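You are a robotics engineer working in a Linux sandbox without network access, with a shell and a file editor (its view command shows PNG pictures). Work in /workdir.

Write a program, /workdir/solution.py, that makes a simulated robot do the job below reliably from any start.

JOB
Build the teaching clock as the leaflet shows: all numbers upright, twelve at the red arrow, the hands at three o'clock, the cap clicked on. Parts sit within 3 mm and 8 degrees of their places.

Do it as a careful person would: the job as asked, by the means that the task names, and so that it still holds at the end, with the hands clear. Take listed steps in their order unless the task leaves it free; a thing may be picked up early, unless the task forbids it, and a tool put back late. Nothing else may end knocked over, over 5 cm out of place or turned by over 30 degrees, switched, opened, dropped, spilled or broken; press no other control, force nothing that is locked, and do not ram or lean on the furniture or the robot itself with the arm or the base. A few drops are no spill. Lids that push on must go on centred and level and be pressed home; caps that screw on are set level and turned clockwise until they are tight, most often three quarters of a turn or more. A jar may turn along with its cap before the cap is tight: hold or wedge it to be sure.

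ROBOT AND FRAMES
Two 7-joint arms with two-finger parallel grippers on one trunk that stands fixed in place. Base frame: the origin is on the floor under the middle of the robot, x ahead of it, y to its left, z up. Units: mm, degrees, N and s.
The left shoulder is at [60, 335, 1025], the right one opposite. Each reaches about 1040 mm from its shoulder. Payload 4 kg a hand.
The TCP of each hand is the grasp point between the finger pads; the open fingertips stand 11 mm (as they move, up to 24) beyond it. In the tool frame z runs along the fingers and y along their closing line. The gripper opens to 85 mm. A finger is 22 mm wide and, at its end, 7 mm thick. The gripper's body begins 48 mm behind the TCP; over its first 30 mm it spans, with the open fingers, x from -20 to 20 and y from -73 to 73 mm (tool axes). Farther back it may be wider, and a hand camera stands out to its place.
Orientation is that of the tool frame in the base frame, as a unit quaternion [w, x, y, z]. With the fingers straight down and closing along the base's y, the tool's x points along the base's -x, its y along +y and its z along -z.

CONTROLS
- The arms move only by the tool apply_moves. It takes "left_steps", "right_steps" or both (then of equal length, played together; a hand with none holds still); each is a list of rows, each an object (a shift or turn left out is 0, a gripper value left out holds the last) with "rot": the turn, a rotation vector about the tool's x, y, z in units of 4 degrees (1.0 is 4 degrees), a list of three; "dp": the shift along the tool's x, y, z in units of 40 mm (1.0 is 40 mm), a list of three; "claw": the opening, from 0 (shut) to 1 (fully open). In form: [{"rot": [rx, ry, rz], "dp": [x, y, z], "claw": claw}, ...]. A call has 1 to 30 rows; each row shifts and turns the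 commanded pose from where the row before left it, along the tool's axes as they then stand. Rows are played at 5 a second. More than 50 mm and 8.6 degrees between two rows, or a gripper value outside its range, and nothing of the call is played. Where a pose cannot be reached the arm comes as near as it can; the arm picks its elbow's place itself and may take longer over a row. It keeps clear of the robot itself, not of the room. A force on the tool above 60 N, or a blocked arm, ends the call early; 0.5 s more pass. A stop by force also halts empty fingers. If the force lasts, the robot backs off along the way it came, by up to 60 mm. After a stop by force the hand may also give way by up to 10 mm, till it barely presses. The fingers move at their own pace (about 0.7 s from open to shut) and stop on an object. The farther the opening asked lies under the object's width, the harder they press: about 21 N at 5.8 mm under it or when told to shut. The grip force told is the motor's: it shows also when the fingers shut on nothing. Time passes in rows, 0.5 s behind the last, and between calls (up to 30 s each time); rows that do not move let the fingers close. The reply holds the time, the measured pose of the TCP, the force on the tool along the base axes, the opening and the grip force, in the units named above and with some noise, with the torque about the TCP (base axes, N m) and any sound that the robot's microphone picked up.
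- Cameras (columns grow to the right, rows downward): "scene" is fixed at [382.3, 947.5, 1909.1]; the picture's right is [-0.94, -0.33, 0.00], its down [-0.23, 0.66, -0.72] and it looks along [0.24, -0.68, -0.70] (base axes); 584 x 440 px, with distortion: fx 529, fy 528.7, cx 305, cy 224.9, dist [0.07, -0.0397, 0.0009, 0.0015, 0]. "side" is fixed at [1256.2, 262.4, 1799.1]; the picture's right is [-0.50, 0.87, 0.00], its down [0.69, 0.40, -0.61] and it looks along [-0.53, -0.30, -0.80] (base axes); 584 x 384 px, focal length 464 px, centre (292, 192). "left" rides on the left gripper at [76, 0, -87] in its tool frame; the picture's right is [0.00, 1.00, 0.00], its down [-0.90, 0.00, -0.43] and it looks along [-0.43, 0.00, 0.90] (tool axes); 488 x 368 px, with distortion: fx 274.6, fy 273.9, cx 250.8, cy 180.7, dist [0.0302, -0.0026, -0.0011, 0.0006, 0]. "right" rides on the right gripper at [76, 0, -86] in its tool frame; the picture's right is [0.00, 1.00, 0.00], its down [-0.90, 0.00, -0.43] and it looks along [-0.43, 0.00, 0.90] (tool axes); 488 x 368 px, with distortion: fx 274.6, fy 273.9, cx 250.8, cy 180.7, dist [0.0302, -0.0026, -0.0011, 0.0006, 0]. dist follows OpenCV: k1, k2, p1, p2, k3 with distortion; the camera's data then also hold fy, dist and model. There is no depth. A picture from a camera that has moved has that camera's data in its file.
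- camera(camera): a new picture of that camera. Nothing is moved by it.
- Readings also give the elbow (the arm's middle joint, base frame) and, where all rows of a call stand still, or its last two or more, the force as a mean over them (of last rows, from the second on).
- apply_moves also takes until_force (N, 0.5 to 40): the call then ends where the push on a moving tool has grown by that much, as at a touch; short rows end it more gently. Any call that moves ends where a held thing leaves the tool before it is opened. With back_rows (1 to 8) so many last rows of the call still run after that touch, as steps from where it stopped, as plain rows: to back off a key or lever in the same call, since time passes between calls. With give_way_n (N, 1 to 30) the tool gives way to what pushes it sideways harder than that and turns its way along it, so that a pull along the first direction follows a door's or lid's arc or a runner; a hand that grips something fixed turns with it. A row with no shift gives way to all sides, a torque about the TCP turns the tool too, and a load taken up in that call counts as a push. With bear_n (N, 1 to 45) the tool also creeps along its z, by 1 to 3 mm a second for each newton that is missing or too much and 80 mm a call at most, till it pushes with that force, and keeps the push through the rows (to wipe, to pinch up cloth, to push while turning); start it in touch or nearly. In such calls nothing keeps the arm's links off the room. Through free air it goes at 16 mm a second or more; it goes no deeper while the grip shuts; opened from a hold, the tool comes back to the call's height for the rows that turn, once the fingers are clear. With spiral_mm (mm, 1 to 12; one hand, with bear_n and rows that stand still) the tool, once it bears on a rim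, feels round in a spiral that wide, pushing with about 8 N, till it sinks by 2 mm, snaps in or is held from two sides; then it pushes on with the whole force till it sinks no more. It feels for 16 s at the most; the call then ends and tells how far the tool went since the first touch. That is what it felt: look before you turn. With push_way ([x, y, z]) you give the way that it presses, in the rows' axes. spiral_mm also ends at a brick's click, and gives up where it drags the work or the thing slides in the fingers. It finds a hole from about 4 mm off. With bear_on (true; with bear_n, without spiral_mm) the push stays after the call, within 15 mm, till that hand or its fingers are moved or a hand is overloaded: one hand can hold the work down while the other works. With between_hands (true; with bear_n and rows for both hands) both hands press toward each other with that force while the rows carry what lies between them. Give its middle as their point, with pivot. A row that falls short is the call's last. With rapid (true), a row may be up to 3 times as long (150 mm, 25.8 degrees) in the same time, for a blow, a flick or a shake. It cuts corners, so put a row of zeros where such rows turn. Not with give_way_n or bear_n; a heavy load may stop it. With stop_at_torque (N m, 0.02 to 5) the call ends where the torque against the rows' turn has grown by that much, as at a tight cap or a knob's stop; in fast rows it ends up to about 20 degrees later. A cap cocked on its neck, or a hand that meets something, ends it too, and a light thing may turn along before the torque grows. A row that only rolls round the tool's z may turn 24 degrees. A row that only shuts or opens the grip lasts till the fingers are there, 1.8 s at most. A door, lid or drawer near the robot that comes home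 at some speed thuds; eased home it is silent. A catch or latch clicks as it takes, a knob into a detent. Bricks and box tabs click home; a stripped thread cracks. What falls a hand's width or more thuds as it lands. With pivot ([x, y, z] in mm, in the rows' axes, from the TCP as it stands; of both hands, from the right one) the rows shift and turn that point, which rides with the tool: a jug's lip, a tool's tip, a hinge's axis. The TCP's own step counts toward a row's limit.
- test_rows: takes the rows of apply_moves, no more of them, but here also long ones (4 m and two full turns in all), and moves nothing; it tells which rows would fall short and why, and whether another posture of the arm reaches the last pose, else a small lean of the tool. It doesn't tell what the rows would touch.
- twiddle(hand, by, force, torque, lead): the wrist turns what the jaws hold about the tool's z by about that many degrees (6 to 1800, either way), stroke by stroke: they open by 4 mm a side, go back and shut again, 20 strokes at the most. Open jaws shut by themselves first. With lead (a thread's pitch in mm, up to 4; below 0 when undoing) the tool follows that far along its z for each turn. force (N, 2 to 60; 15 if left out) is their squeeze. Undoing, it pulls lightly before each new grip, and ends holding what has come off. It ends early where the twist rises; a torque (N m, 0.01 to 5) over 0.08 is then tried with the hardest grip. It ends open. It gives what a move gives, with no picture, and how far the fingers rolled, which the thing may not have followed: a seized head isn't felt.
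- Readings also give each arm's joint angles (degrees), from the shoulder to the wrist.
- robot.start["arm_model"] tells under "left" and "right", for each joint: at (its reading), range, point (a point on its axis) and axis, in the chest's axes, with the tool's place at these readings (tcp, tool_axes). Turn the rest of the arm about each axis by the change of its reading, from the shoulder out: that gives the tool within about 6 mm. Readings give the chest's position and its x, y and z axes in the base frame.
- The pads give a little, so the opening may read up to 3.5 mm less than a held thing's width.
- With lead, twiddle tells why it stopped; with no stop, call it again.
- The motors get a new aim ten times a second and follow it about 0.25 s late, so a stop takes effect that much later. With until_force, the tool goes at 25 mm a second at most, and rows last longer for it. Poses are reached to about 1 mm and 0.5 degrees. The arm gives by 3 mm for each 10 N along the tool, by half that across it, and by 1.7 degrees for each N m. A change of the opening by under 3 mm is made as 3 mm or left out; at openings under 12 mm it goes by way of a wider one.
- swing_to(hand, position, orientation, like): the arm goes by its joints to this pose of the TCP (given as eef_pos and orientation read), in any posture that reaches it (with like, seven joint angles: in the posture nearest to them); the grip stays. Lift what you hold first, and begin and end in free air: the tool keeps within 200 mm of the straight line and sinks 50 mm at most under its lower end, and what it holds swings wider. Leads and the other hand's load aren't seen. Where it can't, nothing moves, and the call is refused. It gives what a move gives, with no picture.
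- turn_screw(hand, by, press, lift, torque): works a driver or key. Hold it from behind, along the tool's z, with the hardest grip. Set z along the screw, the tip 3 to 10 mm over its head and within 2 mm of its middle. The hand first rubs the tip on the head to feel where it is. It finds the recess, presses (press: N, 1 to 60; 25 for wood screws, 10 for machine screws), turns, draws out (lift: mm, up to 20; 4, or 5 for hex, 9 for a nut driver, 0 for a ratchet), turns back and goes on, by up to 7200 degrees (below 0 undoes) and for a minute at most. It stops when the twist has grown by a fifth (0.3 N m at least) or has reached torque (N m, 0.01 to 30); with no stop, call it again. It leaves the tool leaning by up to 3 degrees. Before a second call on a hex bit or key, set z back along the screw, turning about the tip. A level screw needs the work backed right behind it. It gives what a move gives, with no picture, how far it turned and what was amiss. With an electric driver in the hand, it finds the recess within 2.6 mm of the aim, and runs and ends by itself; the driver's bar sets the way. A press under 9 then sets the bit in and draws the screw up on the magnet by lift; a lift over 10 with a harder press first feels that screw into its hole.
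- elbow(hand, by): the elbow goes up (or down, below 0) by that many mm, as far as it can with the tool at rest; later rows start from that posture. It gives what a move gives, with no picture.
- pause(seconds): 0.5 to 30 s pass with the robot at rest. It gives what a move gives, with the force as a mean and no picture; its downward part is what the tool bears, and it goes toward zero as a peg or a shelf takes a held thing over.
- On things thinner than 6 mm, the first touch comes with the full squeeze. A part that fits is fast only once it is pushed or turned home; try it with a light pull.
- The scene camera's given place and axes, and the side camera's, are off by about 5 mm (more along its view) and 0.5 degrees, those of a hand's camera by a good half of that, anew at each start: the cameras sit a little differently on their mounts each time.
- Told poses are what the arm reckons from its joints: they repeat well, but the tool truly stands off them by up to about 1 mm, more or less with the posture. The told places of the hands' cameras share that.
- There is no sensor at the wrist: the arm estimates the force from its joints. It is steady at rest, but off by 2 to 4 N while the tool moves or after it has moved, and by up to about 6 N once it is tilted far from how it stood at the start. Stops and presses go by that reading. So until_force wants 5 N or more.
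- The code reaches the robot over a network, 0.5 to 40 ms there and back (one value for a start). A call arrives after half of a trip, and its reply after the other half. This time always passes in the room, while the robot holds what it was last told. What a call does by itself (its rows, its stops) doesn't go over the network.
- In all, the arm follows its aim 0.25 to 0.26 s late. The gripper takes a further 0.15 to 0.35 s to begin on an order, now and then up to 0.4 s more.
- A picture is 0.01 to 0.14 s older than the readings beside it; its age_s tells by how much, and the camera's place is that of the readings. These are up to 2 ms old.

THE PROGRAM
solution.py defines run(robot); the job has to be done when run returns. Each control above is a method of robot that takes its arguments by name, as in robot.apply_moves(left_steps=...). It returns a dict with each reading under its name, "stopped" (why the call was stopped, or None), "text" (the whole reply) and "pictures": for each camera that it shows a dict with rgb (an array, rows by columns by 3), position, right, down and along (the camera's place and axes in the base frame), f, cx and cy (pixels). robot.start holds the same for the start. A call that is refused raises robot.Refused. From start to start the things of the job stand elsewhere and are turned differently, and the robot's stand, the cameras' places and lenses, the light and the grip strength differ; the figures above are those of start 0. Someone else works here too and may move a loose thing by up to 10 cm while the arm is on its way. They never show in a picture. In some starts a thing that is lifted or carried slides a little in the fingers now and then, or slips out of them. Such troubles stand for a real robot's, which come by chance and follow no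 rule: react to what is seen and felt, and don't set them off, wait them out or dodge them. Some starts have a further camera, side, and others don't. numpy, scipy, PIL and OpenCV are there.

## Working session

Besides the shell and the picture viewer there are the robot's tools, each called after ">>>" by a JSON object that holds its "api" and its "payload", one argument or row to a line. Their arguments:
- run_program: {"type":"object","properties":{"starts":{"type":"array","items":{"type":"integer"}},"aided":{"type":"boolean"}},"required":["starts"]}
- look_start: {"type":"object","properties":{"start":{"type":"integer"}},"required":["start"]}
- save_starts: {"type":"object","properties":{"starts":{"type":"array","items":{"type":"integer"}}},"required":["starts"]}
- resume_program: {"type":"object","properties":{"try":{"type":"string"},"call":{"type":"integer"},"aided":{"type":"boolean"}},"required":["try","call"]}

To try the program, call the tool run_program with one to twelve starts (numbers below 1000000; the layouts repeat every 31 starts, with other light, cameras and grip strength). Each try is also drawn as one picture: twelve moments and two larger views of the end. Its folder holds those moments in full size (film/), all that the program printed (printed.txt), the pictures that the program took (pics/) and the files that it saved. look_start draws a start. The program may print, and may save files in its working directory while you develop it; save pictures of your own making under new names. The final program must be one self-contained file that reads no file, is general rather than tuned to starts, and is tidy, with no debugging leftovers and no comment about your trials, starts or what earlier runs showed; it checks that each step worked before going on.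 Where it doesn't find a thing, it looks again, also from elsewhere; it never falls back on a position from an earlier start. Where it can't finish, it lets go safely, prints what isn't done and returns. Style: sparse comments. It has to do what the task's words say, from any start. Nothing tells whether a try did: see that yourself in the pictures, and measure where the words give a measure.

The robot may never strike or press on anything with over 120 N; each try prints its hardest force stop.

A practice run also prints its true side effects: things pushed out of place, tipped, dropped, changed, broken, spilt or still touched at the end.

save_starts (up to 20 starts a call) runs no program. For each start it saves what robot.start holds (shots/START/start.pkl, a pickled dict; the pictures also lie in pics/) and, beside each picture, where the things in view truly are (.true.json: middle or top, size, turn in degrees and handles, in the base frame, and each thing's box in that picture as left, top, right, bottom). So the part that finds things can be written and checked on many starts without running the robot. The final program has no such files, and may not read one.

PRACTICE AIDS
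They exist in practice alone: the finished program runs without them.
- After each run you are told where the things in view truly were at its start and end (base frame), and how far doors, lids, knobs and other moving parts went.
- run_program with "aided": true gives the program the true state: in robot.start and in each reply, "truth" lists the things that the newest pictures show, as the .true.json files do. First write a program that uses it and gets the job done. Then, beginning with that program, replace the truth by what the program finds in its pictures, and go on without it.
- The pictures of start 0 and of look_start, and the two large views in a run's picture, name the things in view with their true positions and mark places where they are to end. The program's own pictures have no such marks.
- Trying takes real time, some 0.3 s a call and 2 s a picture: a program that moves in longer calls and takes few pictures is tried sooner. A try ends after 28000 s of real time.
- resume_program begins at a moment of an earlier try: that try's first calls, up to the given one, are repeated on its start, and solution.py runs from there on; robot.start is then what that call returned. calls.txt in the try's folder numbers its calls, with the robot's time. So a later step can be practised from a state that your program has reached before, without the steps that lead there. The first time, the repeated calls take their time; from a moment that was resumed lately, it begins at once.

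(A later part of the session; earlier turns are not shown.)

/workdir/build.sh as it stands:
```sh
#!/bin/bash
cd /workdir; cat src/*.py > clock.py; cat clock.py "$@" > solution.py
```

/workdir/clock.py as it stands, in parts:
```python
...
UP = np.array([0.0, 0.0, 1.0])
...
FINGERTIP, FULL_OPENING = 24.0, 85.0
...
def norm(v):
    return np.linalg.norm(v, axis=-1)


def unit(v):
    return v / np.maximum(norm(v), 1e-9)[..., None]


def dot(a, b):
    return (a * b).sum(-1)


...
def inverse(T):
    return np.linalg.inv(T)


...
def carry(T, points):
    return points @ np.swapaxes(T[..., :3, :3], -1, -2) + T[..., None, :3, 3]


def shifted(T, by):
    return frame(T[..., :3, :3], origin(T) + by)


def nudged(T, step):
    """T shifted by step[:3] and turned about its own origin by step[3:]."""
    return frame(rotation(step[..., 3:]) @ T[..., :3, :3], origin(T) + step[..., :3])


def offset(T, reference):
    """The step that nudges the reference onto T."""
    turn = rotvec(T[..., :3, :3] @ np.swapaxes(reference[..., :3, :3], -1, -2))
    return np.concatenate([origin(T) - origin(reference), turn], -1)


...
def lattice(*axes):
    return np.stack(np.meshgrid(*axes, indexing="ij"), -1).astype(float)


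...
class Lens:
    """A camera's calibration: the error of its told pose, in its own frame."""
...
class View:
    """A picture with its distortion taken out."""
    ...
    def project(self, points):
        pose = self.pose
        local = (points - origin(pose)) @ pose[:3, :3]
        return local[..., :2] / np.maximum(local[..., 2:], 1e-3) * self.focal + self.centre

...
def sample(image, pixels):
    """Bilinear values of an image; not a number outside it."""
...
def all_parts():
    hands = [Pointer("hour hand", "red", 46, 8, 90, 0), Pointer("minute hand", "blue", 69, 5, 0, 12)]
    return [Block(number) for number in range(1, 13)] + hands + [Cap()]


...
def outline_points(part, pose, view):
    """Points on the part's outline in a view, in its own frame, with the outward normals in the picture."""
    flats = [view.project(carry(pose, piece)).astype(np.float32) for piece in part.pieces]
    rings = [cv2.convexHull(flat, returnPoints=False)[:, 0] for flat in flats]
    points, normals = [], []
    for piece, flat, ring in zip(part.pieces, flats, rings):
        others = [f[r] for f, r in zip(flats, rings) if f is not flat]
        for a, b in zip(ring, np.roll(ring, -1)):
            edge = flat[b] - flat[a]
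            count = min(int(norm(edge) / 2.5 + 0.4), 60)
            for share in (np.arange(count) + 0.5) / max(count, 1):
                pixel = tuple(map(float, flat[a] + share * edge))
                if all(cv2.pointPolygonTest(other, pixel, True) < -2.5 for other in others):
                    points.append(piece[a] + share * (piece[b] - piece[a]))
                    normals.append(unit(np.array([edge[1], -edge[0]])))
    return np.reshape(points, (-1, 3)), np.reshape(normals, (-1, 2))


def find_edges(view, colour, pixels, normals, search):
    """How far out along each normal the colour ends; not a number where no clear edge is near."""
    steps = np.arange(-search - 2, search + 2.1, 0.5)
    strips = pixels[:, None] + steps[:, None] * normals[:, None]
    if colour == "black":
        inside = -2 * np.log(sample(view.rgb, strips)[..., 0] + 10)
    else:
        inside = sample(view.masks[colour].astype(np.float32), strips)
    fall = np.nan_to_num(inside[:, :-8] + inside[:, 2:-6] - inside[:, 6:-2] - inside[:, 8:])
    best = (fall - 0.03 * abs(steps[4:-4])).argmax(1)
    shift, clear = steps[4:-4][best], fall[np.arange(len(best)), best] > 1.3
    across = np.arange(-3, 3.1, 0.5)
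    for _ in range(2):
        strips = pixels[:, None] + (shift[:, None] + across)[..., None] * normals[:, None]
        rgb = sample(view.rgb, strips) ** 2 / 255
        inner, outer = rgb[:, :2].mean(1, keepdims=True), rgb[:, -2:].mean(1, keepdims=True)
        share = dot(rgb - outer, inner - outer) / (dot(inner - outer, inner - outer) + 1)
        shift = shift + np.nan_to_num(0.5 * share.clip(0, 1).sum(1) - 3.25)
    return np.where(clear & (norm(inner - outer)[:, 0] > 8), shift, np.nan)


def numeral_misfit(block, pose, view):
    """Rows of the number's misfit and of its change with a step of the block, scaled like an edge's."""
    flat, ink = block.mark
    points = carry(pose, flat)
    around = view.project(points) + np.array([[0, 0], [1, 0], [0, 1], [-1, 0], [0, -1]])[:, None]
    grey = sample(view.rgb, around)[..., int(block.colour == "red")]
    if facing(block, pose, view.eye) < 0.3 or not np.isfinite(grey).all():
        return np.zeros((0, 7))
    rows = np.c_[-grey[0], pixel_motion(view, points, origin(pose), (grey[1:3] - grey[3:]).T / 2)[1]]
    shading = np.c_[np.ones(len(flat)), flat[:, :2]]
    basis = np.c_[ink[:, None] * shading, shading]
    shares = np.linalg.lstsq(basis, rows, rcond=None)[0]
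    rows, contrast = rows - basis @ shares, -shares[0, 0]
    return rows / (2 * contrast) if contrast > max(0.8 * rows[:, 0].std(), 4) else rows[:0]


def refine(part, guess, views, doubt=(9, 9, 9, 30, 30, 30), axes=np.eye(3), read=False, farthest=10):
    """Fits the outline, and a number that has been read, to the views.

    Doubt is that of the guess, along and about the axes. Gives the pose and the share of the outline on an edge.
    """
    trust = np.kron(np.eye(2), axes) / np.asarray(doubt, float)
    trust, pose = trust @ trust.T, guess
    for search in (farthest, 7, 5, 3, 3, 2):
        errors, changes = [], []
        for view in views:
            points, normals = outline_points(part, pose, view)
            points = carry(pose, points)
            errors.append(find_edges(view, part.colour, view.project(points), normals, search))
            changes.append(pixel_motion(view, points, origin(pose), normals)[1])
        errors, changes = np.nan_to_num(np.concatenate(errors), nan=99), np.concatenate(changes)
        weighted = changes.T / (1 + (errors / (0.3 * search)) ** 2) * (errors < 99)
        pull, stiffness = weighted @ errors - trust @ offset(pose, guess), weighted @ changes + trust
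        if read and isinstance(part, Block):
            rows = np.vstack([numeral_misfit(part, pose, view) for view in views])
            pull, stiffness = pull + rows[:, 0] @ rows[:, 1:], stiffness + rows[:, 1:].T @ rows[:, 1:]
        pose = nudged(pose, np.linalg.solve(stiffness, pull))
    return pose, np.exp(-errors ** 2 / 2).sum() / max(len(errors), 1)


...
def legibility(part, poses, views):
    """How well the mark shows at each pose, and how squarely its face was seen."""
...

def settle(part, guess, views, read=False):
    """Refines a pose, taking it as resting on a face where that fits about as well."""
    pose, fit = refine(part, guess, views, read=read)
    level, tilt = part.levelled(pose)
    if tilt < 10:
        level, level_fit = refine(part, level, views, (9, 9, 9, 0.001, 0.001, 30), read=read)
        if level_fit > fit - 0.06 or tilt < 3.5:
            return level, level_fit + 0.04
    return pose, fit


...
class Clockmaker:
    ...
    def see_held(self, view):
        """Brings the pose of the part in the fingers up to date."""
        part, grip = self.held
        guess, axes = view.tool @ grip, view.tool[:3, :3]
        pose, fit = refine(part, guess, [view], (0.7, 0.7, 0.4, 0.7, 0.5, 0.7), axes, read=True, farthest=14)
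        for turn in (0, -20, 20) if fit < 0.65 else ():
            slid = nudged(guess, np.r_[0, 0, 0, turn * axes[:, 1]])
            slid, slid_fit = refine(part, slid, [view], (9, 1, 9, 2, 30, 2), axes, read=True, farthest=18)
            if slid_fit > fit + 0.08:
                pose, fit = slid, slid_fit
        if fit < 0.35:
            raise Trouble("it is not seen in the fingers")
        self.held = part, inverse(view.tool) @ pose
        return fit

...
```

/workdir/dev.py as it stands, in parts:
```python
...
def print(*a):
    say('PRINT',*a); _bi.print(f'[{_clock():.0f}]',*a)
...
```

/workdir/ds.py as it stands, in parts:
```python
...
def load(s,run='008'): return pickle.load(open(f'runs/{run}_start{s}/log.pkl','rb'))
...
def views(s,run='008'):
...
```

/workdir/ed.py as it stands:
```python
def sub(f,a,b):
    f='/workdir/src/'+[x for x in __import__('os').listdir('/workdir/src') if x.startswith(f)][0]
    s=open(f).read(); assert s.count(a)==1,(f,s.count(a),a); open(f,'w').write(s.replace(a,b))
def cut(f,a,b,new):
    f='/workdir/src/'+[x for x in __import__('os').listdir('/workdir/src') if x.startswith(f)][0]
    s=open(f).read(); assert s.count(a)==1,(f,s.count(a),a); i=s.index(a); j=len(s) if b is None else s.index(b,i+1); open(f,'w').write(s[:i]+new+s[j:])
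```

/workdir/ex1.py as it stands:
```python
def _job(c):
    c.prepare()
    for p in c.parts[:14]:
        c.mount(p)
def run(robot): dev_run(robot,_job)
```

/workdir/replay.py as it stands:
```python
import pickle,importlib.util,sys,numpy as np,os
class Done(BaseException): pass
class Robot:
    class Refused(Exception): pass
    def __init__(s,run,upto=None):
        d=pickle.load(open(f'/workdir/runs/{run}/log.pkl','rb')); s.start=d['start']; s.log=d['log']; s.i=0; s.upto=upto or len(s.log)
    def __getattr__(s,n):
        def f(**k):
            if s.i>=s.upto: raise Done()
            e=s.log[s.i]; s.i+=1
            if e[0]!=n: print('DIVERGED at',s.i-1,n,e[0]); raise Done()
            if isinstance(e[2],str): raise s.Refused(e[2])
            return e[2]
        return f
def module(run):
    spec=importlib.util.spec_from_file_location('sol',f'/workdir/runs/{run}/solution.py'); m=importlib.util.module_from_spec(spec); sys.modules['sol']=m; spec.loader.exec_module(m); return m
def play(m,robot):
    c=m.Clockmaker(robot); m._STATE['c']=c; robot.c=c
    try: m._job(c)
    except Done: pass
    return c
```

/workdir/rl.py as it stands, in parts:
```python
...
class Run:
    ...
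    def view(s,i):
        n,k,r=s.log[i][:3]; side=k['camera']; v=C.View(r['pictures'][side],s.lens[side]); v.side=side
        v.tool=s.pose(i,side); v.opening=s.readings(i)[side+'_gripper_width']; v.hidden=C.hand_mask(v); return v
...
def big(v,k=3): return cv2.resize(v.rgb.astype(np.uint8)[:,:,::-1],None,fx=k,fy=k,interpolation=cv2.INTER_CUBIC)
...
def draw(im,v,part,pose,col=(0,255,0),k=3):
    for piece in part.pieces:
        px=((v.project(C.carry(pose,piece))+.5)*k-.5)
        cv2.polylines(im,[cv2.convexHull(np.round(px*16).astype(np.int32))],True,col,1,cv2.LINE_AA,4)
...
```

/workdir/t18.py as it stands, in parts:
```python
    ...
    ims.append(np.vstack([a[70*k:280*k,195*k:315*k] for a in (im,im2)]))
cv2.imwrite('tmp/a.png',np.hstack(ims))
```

```bash
cd /workdir; for s in 0 1 2 3; do grep -E "PLAN.*FINAL|insert|spiral|seated" runs/013_start$s/dev.txt | grep -A2 -B1 " insert" | grep -E "insert|spiral" | cut -d' ' -f3- | tr -s ' ' | tr '\n' ';' | sed 's/insert //g'; echo; echo; done; grep -h seated runs/013_start*/dev.txt | cut -d' ' -f4- | tr -s ' ' | tr '\n' ';'
```

```text
block 1 [-0.4 0.2 0.2 0. 0.1 -0.1];block 2 [ 0. 0.6 7.3 -0.2 -0.2 -0. ];spiral [ 3.1 10.5 -0.2 -0.6 -0.3 1.2];block 3 [ 0. 1. 0.7 -0.1 -0.5 0.1];block 5 [ 0.3 0.8 -0.3 -0.3 -0.3 0.3];block 6 [ 0.7 -0.9 0.4 -0.1 -0. 0.2];block 7 [ 0.8 -0. 0.8 -0.4 -0. -0.3];block 8 [ 0. -0.2 1.1 0. 0.1 -0.3];block 9 [-0. -0.4 0.9 -0.2 0.1 0.1];block 10 [ 0.3 0.1 9. 0.2 -0. -0.2];spiral [-1.1 -1.8 -0.1 0.1 -0.2 -0.2];block 11 [-0.3 0.4 7.7 -0.1 -0.3 0.1];spiral [-7.9 1. 0.2 -0.3 -0.9 -0.3];hour hand [ 0.4 -0. 0.3 -0.3 -0.2 -0.2];minute hand [ 0. 0.3 -0.4 -0.2 0. -0.3];

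block 1 [-0.5 0. -0.2 -0.3 0.1 0. ];block 2 [-0.1 0.2 6.9 0.2 -0. 0.2];spiral [ 0.1 0.9 -0.9 0.1 -0.1 0.1];block 4 [ 0.2 0.6 -0.3 0.1 0. -0.1];block 5 [ 0.3 0.9 5. 0. -0.1 0.1];spiral [-0. 1.5 -2.1 0.1 -0.1 -0.2];block 6 [ 1.2 0.1 -0.1 -0.1 0.1 0.1];block 7 [ 0.3 0.1 7.2 -0.1 -0.3 -0. ];spiral [-5.4 7.1 -0.1 -0.3 -0. -0.6];block 8 [ 0.6 -0.5 0.5 0. -0.5 -0.3];block 9 [ 0.4 -0.2 0.7 0.1 0.1 -0.1];block 10 [-0. -0.6 0. 0.2 0.1 -0.2];block 11 [-0.7 0.5 5.2 -0.1 0. 0. ];spiral [-0.2 0.9 -1.1 0.1 0.6 0.4];block 11 [-0.1 -0.5 -1.7 0.2 0. 0.2];block 12 [-0.5 -0.4 8.2 -0.1 -0.3 -0.1];spiral [-0.3 0.1 0.4 -0.1 0. -0.2];hour hand [-0.4 -0.1 34.1 0.2 0.2 0.1];spiral [-2.6 1.9 -0.7 -0.4 -0.7 -0.7];minute hand [ 0.3 0.1 -0.7 0.1 -0.1 0. ];

block 1 [ 0. 0.5 -0.3 -0.1 -0. 0.1];block 2 [ 0.3 0.4 -0.1 -0.2 0.3 -0.3];block 3 [ 0.7 0.8 -0.1 -0.2 -0.3 0.1];block 5 [ 1.1 0.9 0.7 0.1 -0.4 0.2];block 6 [ 0.7 0.3 -0.2 -0.3 -0.1 -0.3];block 7 [ 0.4 0.1 0.5 -0.1 -0.2 -0.2];block 9 [ 1.1 -0.2 0.5 -0. -0.1 0. ];block 10 [ 0. -0.5 8.4 0.6 -0.1 -0.1];spiral [-0.2 -0.7 0.3 0.5 -0.1 0. ];block 12 [-1.4 0. 5.7 0.1 0.2 -0.3];spiral [-2.4 -2. -0.9 0.2 -0.8 0.4];hour hand [ 0.2 0.2 -0. -0.2 0.2 -0. ];minute hand [-0.2 0.1 -0.2 0.1 -0.2 0.4];

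block 1 [ 0.4 0.1 7.2 -0. -0.2 -0.1];spiral [-1.1 0.2 -0.9 -0.3 -0.6 -0.1];block 2 [ 0.2 -0. 1.9 0.2 -0.2 0.1];block 3 [ 0.1 0.8 1.4 0.3 -0. 0.1];block 4 [ 0. -0. 1.3 0. -0.2 0. ];block 5 [ 0.3 -0.4 1. 0.5 -0.2 -0. ];block 6 [ 0.6 0.2 0.6 0.1 -0.1 0.2];block 7 [ 0.5 0.1 1.8 -0.1 -0.1 -0.1];block 8 [-0.4 -1.4 1.9 0.1 -0.1 -0. ];block 9 [ 0.8 -0.4 1.9 -0.1 -0. -0.2];block 10 [-0.3 -0.6 0.5 0. -0.1 -0.2];block 11 [-0.1 -0.5 1.5 0. -0.2 -0.1];block 12 [-0.3 0.3 8.2 -0.3 0.1 -0.1];spiral [-3.4 0.1 1.1 -0.2 -1.2 -0.1];hour hand [-0.3 -0.3 1.1 0.2 -0.1 -0.1];minute hand [-0.3 0.4 2.2 -0.3 -0.4 0. ];

block 1 0.94;block 2 -0.16;block 2 0.93;block 3 0.92;block 5 0.89;block 6 0.90;block 7 0.93;block 8 0.95;block 9 0.92;block 10 0.93;block 11 0.37;block 11 0.89;hour hand 0.91 [ 0.7 -0.5 0.1 -0. -0. -0.1];minute hand 0.87 [-0. 0.5 -0.1 -0. -0. -0.3];block 1 0.93;block 2 0.93;block 4 0.88;block 5 0.90;block 6 0.90;block 7 -0.09;block 7 0.93;block 8 0.93;block 9 0.92;block 10 0.93;block 11 0.35;block 11 0.17;block 11 0.40;block 11 0.39;block 11 0.92;block 12 0.92;hour hand 0.88 [-2. 1.6 0.1 -0. 0. -0.5];hour hand 0.80 [-0.7 0.4 0. -0. 0. -0.9];minute hand 0.85 [ 0.5 0.2 0.1 0. -0. 0. ];block 1 0.92;block 2 0.93;block 3 0.93;block 5 0.87;block 6 0.90;block 7 0.94;block 9 0.92;block 10 0.91;block 12 0.80;hour hand 0.84 [ 0.2 0.3 0.1 -0. 0. 0.1];minute hand 0.93 [-0.2 0.2 0.1 0. -0. 0.6];block 1 0.95;block 2 0.94;block 3 0.94;block 4 0.89;block 5 0.88;block 6 0.89;block 7 0.93;block 8 0.94;block 9 0.92;block 10 0.93;block 11 0.93;block 12 0.52;block 12 0.90;hour hand 0.83 [ 0.2 0. 0.2 0. -0. -0.3];minute hand 0.89 [-0.3 -0.1 0.1 0. -0. 0.1];
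```

```bash
cd /workdir; cat > t13.py <<'E'
from rl import *
import replay,sys,io,contextlib
run=sys.argv[1]
m=replay.module(run); rb=replay.Robot(run); S=[]
old=m.Clockmaker.see_held
def new(self,view):
    e=dict(i=rb.i-1,name=self.held[0].name,before=self.held[1].copy(),face=self.face.copy(),tool=view.tool.copy(),after=None,fit=0); S.append(e)
    e['fit']=old(self,view); e['after']=self.held[1].copy(); return e['fit']
m.Clockmaker.see_held=new
with contextlib.redirect_stdout(io.StringIO()) as f: replay.play(m,rb)
print(run,rb.i,len(rb.log),len(S)); pickle.dump(S,open(f'runs/{run}/held.pkl','wb'))
E
time (export OMP_NUM_THREADS=1; (python t13.py 013_start0; python t13.py 013_start3) & (python t13.py 013_start2; python t13.py 013_start1); wait)
```

```text
013_start0 705 705 46
013_start3 643 643 46
013_start2 901 901 60
013_start1 789 789 48
real	4m58.732s
user	8m16.600s
sys	0m13.596s
```

```bash
cd /workdir; cat > t22.py <<'E'
from rl import *
P={p.name:p for p in C.all_parts()}; ims=[]; data=[]
for s in range(4):
    R=Run(f'013_start{s}'); S=pickle.load(open(f'runs/013_start{s}/held.pkl','rb')); seen=set()
    for e in S:
        v=R.view(e['i']); v.tool=e['tool']; data.append((s,e,R.log[e['i']][2]['pictures'][v.side],v.lens.error,v.opening))
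        if e['fit']<0.56 and e['name'] not in seen:
            seen.add(e['name']); part=P[e['name']]; k=3; im=big(v,k); im2=im.copy()
            mk=cv2.resize(v.masks[part.colour].astype(np.uint8),None,fx=k,fy=k,interpolation=cv2.INTER_NEAREST)>0; im2[mk]=im2[mk]//2+[127,0,127]
            draw(im2,v,part,v.tool@e['before'],(0,255,0),k)
            if e['after'] is not None: draw(im2,v,part,v.tool@e['after'],(255,255,0),k)
            t=np.vstack([a[165*k:275*k,205*k:297*k] for a in (im,im2)]); cv2.putText(t,f"{s} #{e['i']} {e['fit']:.2f}",(3,16),0,0.6,(0,0,255),2); ims.append(t)
pickle.dump(data,open('tmp/helddata.pkl','wb'))
print(len(ims)); ims=ims[:14]; ims+=[ims[0]*0]*(-len(ims)%7)
cv2.imwrite('tmp/a.png',np.vstack([np.hstack(ims[i:i+7]) for i in range(0,len(ims),7)]))
E
python t22.py
```

```text
28
```

View /workdir/tmp/a.png

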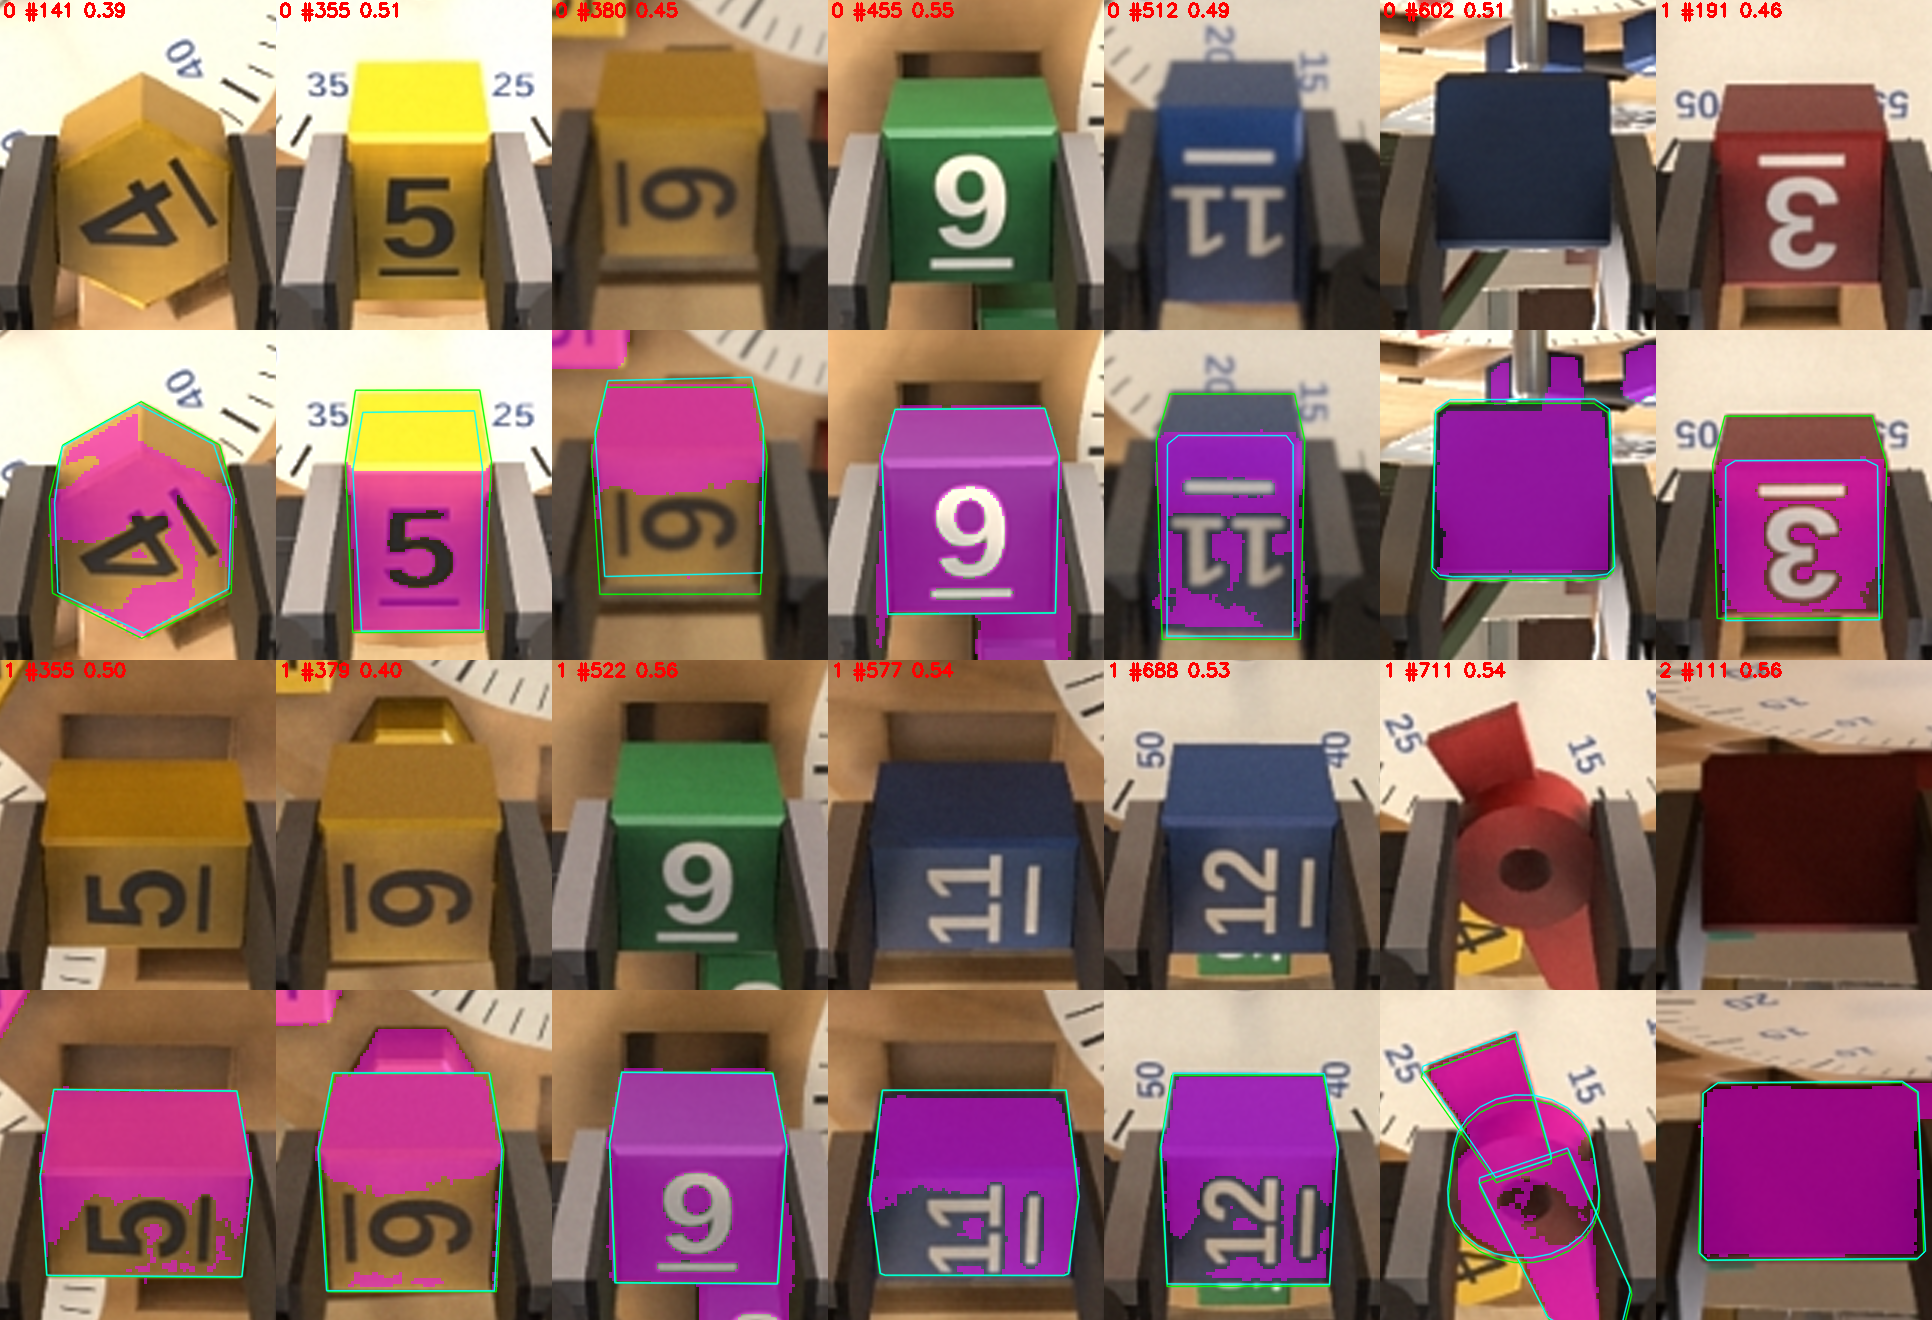

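```bash
cd /workdir; python - <<'E'
from ed import *
cut('e','def find_edges(','def numeral_misfit','''def contrast(view, pixels, normals):
    """How sharply the picture changes across the pixels, from 0 to 1."""
    inner, outer = (np.log(sample(view.rgb, pixels + step * normals) + 25) for step in (-1.3, 1.3))
    return np.nan_to_num(np.tanh(norm(outer - inner) / 0.45))


def find_edges(view, colour, pixels, normals, search):
    """How far out along each normal the colour ends, or any edge lies if no colour is given.

    Not a number where no clear edge is near.
    """
    steps = np.arange(-search - 2, search + 2.1, 0.5)
    strips = pixels[:, None] + steps[:, None] * normals[:, None]
    if colour is None:
        sharp = contrast(view, strips, normals[:, None])
        peaks = (sharp[:, 4:-4] >= np.maximum(sharp[:, 3:-5], sharp[:, 5:-3])) & (sharp[:, 4:-4] > 0.25)
        fall = peaks * (2 + sharp[:, 4:-4] - 0.1 * abs(steps[4:-4]))
    else:
        inside = (-2 * np.log(sample(view.rgb, strips)[..., 0] + 10) if colour == "black"
                  else sample(view.masks[colour].astype(np.float32), strips))
        fall = np.nan_to_num(inside[:, :-8] + inside[:, 2:-6] - inside[:, 6:-2] - inside[:, 8:])
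    best = (fall - 0.03 * abs(steps[4:-4])).argmax(1)
    shift, clear = steps[4:-4][best], fall[np.arange(len(best)), best] > 1.3
    across = np.arange(-3, 3.1, 0.5)
    for _ in range(2):
        strips = pixels[:, None] + (shift[:, None] + across)[..., None] * normals[:, None]
        rgb = sample(view.rgb, strips) ** 2 / 255
        inner, outer = rgb[:, :2].mean(1, keepdims=True), rgb[:, -2:].mean(1, keepdims=True)
        share = dot(rgb - outer, inner - outer) / (dot(inner - outer, inner - outer) + 1)
        distinct = norm(inner - outer)[:, 0] > 8
        shift = shift + distinct * np.nan_to_num(0.5 * share.clip(0, 1).sum(1) - 3.25)
    return np.where(clear & (distinct | (colour is None)), shift, np.nan)


''')
sub('e','''read=False, farthest=10):
    """Fits the outline, and a number that has been read, to the views.

    Doubt is that of the guess, along and about the axes. Gives the pose and the share of the outline on an edge.
    """''','''read=False, close=False):
    """Fits the outline, and a number that has been read, to the views; gives the share of it on an edge too.

    Doubt is that of the guess, along and about the axes. A close guess takes any edge, whatever its colour.
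    """''')
sub('e','''    for search in (farthest, 7, 5, 3, 3, 2):''','''    for search in (5, 4, 3, 3, 2) if close else (10, 7, 5, 3, 3, 2):''')
sub('e','''find_edges(view, part.colour, view''','''find_edges(view, None if close else part.colour, view''')
sub('e','''    rows, contrast = rows - basis @ shares, -shares[0, 0]
    return rows / (2 * contrast) if contrast > max(0.8 * rows[:, 0].std(), 4) else rows[:0]''','''    rows, depth = rows - basis @ shares, -shares[0, 0]
    return rows / (2 * depth) if depth > max(0.8 * rows[:, 0].std(), 4) else rows[:0]''')
sub('e','''def settle(''','''def in_fingers(part, guess, view):
    """The pose of a held part and how well it fits, allowing for a slide between the pads."""
    axes = view.tool[:3, :3]

    def fitted(start, doubt):
        pose, fit = refine(part, start, [view], doubt, axes, read=True, close=True)
        match = legibility(part, pose[None], [view])[0][0] if isinstance(part, Block) else 0
        return fit + 0.3 * max(match, 0), fit, pose

    best = fitted(guess, (0.5, 0.5, 0.3, 0.5, 0.4, 0.7))
    if best[1] < 0.8:
        shifts, trials = lattice(np.arange(-9, 9.1, 1), [0], (-4, 0, 4, 8)).reshape(-1, 3) @ axes.T, []
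        for turn in lattice((-6, 0, 6), np.arange(-35, 36, 7), (-5, 0, 5)).reshape(-1, 3):
            turned = nudged(guess, np.r_[0, 0, 0, axes @ turn])
            points, normals = outline_points(part, turned, view)
            sharp = contrast(view, view.project(carry(turned, points) + shifts[:, None]), normals).mean(1)
            sharp -= norm(shifts) / 150 + norm(turn * [3, 1, 2]) / 500
            trials.append((sharp.max(), shifted(turned, shifts[sharp.argmax()])))
        trials.sort(key=lambda trial: -trial[0])
        slid = max((fitted(pose, (2, 1, 2, 2, 4, 2)) for _, pose in trials[:4]), key=lambda result: result[0])
        if slid[0] > best[0] + 0.1:
            best = slid
    return best[2], best[1]


def settle(''')
cut('i','''        guess, axes = view.tool @ grip''','''        if fit < 0.35''','''        pose, fit = in_fingers(part, view.tool @ grip, view)
''')
E
./build.sh dev.py ex1.py; cat > t23.py <<'E'
from rl import *
import time,sys
P={p.name:p for p in C.all_parts()}
data=pickle.load(open('tmp/helddata.pkl','rb')); out=[]; last=None; t0=time.time(); rng=np.random.default_rng(0)
for s,e,pic,err,op in data:
    L=C.Lens(); L.error=err; v=C.View(pic,L); v.tool=e['tool']; part=P[e['name']]
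    first=not(last and last[0]==s and e['i']-last[1]<6)
    prior=e['before'] if first else prior
    pose,fit=C.in_fingers(part,v.tool@prior,v); g=C.inverse(v.tool)@pose; d=C.offset(g,prior)
    step=np.array([rng.uniform(-4,4),0,rng.uniform(-6,0),0,rng.uniform(-12,12),0])
    p2,f2=C.in_fingers(part,v.tool@C.nudged(g,step),v); d2=C.offset(C.inverse(v.tool)@p2,g)
    out.append((s,e['i'],e['name'],first,fit,d,f2,d2,g,prior,step)); prior=g; last=s,e['i']
print('t',(time.time()-t0)/len(data))
pickle.dump(out,open('tmp/heldout.pkl','wb'))
F=np.array([o[4] for o in out]); D=np.array([o[5] for o in out]); D2=np.array([o[7] for o in out])
print('fit pct',np.percentile(F,[0,5,25,50,75,95])); print('d mean',D.mean(0),'abs p50',np.median(abs(D),0),'p90',np.percentile(abs(D),90,axis=0))
print('slid recover p50',np.median(abs(D2),0),'p90',np.percentile(abs(D2),90,axis=0))
for o in out:
    if o[4]<0.6 or C.norm(o[5][:3])>2 or C.norm(o[5][3:])>3: print(*o[:4],'%.2f'%o[4],o[5])
E
python t23.py
```

```text
t 0.43756970286369323
fit pct [0.49 0.61 0.68 0.75 0.8  0.86]
d mean [-0.22  0.05  0.53 -0.    0.87 -0.01] abs p50 [0.22 0.07 0.19 0.07 0.15 0.13] p90 [1.14 0.29 3.09 0.28 3.08 0.5 ]
slid recover p50 [0.54 0.05 0.85 0.27 1.05 0.24] p90 [1.41 0.26 2.33 1.98 8.39 1.42]
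0 141 block 4 True 0.73 [-2.15  0.34  3.47  0.65  3.6  -0.46]
0 161 block 4 True 0.75 [-3.52  0.25  5.43  0.15  8.12 -0.18]
0 181 block 4 True 0.77 [-3.38  0.27  5.12  0.4   8.69 -0.82]
0 201 block 4 True 0.78 [-3.48  0.37  5.07 -0.09 10.44 -2.83]
0 241 block 4 True 0.78 [-3.29  0.27  5.05  0.28  6.55  0.06]
0 258 block 4 True 0.78 [-3.45  0.31  5.25  0.34  8.65 -0.82]
0 274 block 4 True 0.73 [-2.07  0.3   3.45  0.71  3.7  -0.15]
0 314 block 4 True 0.79 [-3.36  0.35  5.21  0.21  9.37 -2.63]
0 338 block 5 False 0.78 [-2.37  0.17  3.47 -0.23 -2.77 -0.06]
0 380 block 6 True 0.49 [ 1.04  0.    0.56 -0.04  0.09 -0.09]
1 170 block 3 True 0.57 [-0.01  0.23  0.13  0.02  0.1   0.02]
1 208 block 3 True 0.71 [-1.92 -0.11  4.22  0.22  1.72  0.78]
1 289 block 3 True 0.55 [ 0.48  0.2   0.11 -0.04  0.32  0.23]
1 333 block 5 False 0.74 [-1.45  0.24  4.88 -0.19  3.02 -0.25]
1 437 block 8 False 0.84 [ 1.13  0.05 -0.19 -0.32  4.69  0.26]
1 577 block 11 False 0.59 [ 0.07 -0.05 -0.1  -0.08  0.31 -0.03]
1 615 block 11 False 0.87 [-0.91 -0.14  3.91  0.53  1.95  1.42]
1 666 block 12 True 0.79 [ 1.51 -0.21 -4.69 -0.06 -6.11  0.13]
1 668 block 12 False 0.77 [ 0.47  0.05  3.85  0.06 13.35 -0.03]
2 58 block 1 True 0.83 [-0.85  0.2   3.92  0.05  0.74  0.06]
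2 88 block 2 True 0.87 [-2.75 -0.34  5.49  5.44 11.29  4.96]
2 109 block 2 True 0.86 [-0.15  0.36  2.51  0.05 11.9   0.54]
2 680 block 11 True 0.87 [-1.21  0.3   3.05  0.07 11.78  0.16]
2 707 block 11 True 0.85 [-1.9   0.27  4.79  0.23 10.89 -0.12]
2 734 block 11 True 0.88 [-0.99  0.34  2.58 -0.21 11.48  0.25]
2 784 block 11 True 0.87 [-0.97 -0.46  3.78  6.2  15.07  5.68]
2 866 minute hand True 0.71 [-3.99  0.44  5.37 -8.86 19.53 -6.01]
3 214 block 4 True 0.69 [ -0.68  -0.12  -0.46  -7.48 -10.08  -0.8 ]
3 261 block 4 True 0.74 [-1.68 -0.25  6.13  1.61  4.2   3.01]
3 393 block 6 True 0.54 [-0.79  0.05  0.12 -0.15  0.28  0.4 ]
3 430 block 6 True 0.51 [-0.53 -0.16  0.13 -0.19  0.24 -0.35]
3 432 block 6 False 0.60 [-0.68 -0.16  0.46 -0.09 -0.06 -0.43]
```

```bash
cd /workdir; cat > t24.py <<'E'
from rl import *
import sys
P={p.name:p for p in C.all_parts()}
data={(d[0],d[1]['i']):d for d in pickle.load(open('tmp/helddata.pkl','rb'))}; out={o[:2]:o for o in pickle.load(open('tmp/heldout.pkl','rb'))}; ims=[]
for key in eval(sys.argv[1]):
    s,e,pic,err,op=data[key]; L=C.Lens(); L.error=err; v=C.View(pic,L); o=out[key]; part=P[o[2]]
    k=4; im=(255*(big(v,k)/255)**0.7).astype(np.uint8); draw(im,v,part,e['tool']@o[9],(0,255,0),k); draw(im,v,part,e['tool']@o[8],(255,0,255),k)
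    t=im[160*k:275*k,210*k:292*k].copy(); cv2.putText(t,f"{key} {o[4]:.2f} {op}",(3,16),0,0.6,(0,0,255),2); ims.append(t)
ims+=[ims[0]*0]*(-len(ims)%6)
cv2.imwrite('tmp/a.png',np.vstack([np.hstack(ims[i:i+6]) for i in range(0,len(ims),6)]))
E
python t24.py "[(0,161),(0,338),(1,208),(1,333),(1,615),(1,666),(2,88),(2,109),(2,784),(2,866),(3,214),(3,261)]"
```

```text
(no output)
```

View /workdir/tmp/a.png

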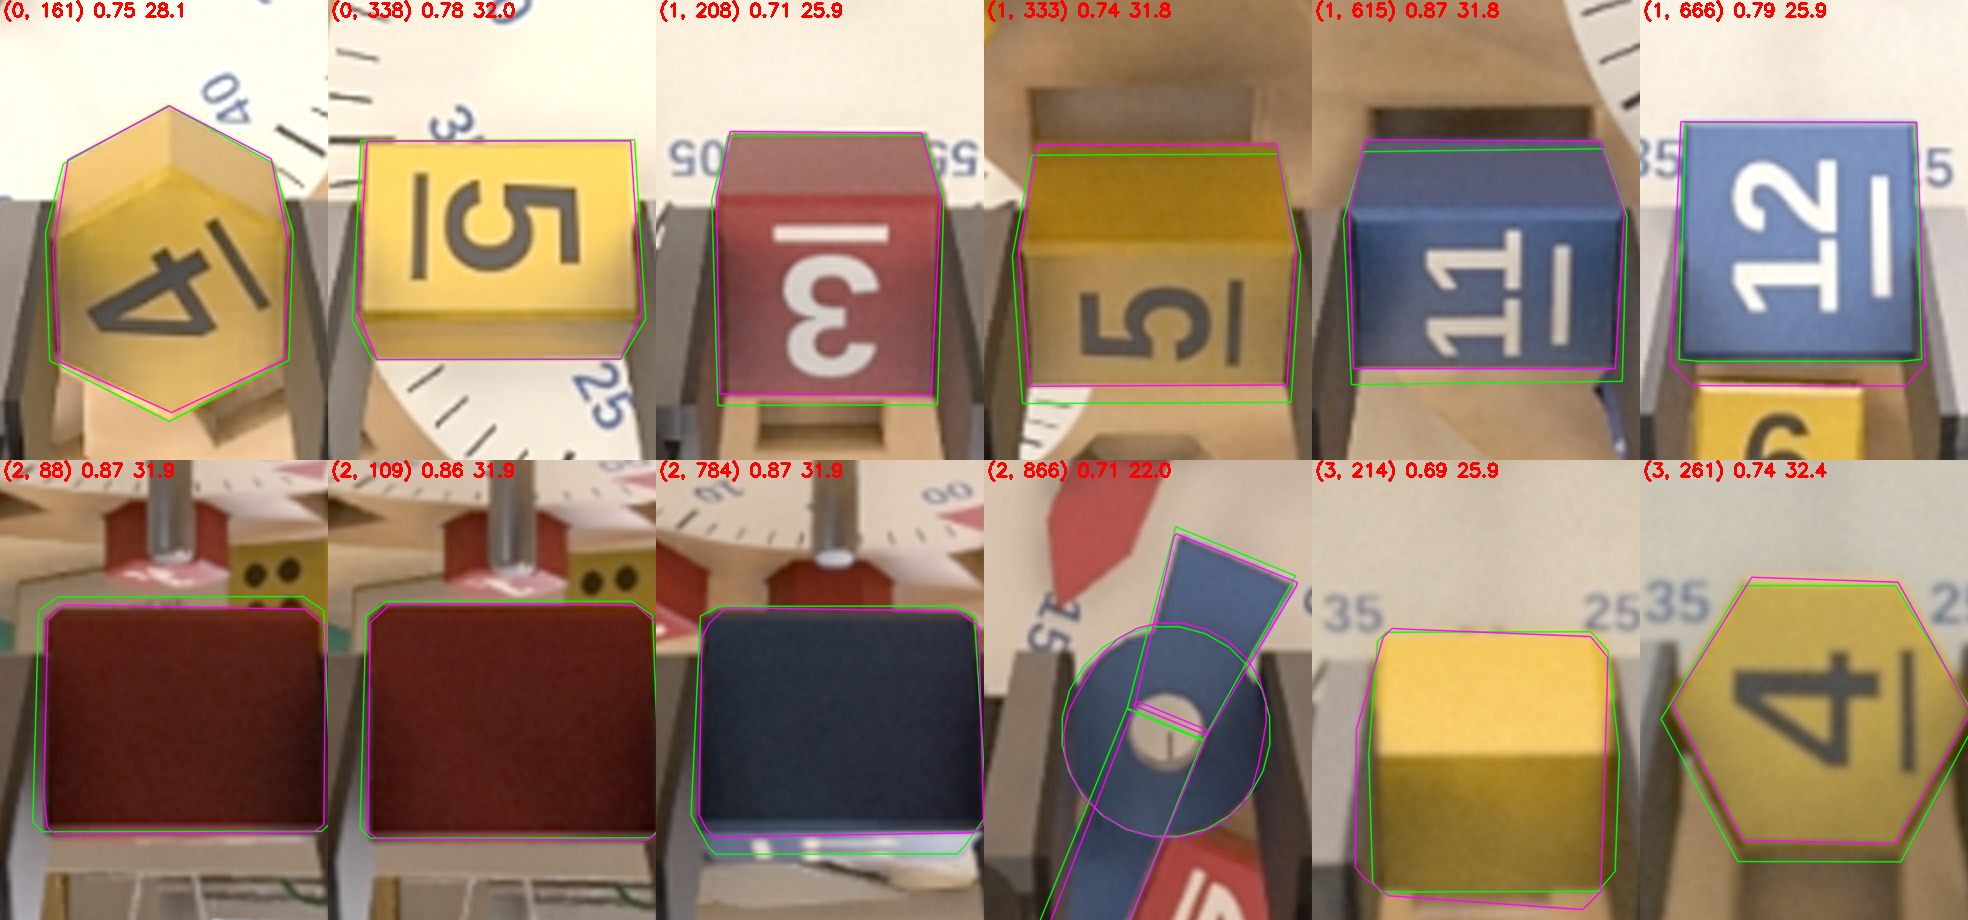

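```bash
cd /workdir; python - <<'E'
from ed import *
sub('e','''    return np.reshape(points, (-1, 3)), np.reshape(normals, (-1, 2))
''','''    points, normals = np.reshape(points, (-1, 3)), np.reshape(normals, (-1, 2))
    _, y, z = carry(inverse(view.tool) @ pose, points).T
    off_pads = (abs(y) < view.opening / 2 - 1.8) | (z > FINGERTIP + 1)
    return points[off_pads], normals[off_pads]
''')
cut('e','def in_fingers(','def settle(','''def in_fingers(part, guess, view):
    """The pose of a held part and how well it fits. If it slides between the pads, it is most likely downward."""
    closing = view.tool[:3, 1]
    across = unit(np.cross(closing, -UP))
    axes = np.column_stack([across, closing, np.cross(across, closing)])

    def fitted(start):
        pose, fit = refine(part, start, [view], (0.25, 0.5, 0.7, 0.5, 0.4, 0.7), axes, read=True, close=True)
        match = legibility(part, pose[None], [view])[0][0] if isinstance(part, Block) else 0
        return fit + 0.3 * max(match, 0) - norm(offset(pose, guess)) / 100, fit, pose

    best = fitted(guess)
    if best[1] < 0.65:
        shifts, trials = lattice(np.arange(-6, 7), [0], np.arange(-4, 11)).reshape(-1, 3), []
        for turn in lattice((-6, 0, 6), np.arange(-30, 31, 6), (-5, 0, 5)).reshape(-1, 3):
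            turned = nudged(guess, np.r_[0, 0, 0, axes @ turn])
            points, normals = outline_points(part, turned, view)
            pixels = view.project(carry(turned, points) + (shifts @ axes.T)[:, None])
            sharp = contrast(view, pixels, normals).mean(1) - norm(shifts * [3, 0, 1]) / 100
            trials.append((sharp.max() - norm(turn * [2, 1, 2]) / 200, shifted(turned, axes @ shifts[sharp.argmax()])))
        for _, start in sorted(trials, key=lambda trial: -trial[0])[:4]:
            slid = fitted(start)
            best = slid if slid[0] > best[0] + 0.08 else best
    return best[2], best[1]


''')
E
sed -i 's/v.tool=e\[.tool.\]; part/v.tool=e["tool"]; v.opening=op; part/; s/step=np.array.*/dn=-v.tool[2,:3]*[1,0,1]; step=np.r_[-dn*rng.uniform(0,8)+[rng.uniform(-1,1),0,0],0,rng.uniform(-8,8),0]/' t23.py
./build.sh dev.py ex1.py; python t23.py
```

```text
t 0.23610459327697753
fit pct [0.63 0.74 0.85 0.91 0.95 0.98]
d mean [-0.03  0.04  0.15  0.01  0.06  0.02] abs p50 [0.14 0.06 0.24 0.07 0.14 0.09] p90 [0.41 0.2  0.81 0.17 0.3  0.26]
slid recover p50 [0.5  0.03 0.74 0.05 2.19 0.07] p90 [1.44 0.12 2.35 0.15 6.87 0.2 ]
0 380 block 6 True 0.70 [ 0.13 -0.08  2.   -0.01  0.15 -0.04]
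1 437 block 8 False 0.87 [-0.47  0.03  2.08 -0.23  5.99  0.06]
1 615 block 11 False 0.96 [ 0.26 -0.14  2.16 -0.12  0.29  0.29]
2 58 block 1 True 0.91 [ 0.03  0.18  2.45  0.1  -0.11  0.13]
2 88 block 2 True 0.90 [-2.81  0.19  2.96  0.04 -0.05 -0.03]
3 214 block 4 True 0.81 [ 0.46  0.33 -2.13  5.78 -6.13  1.27]
```

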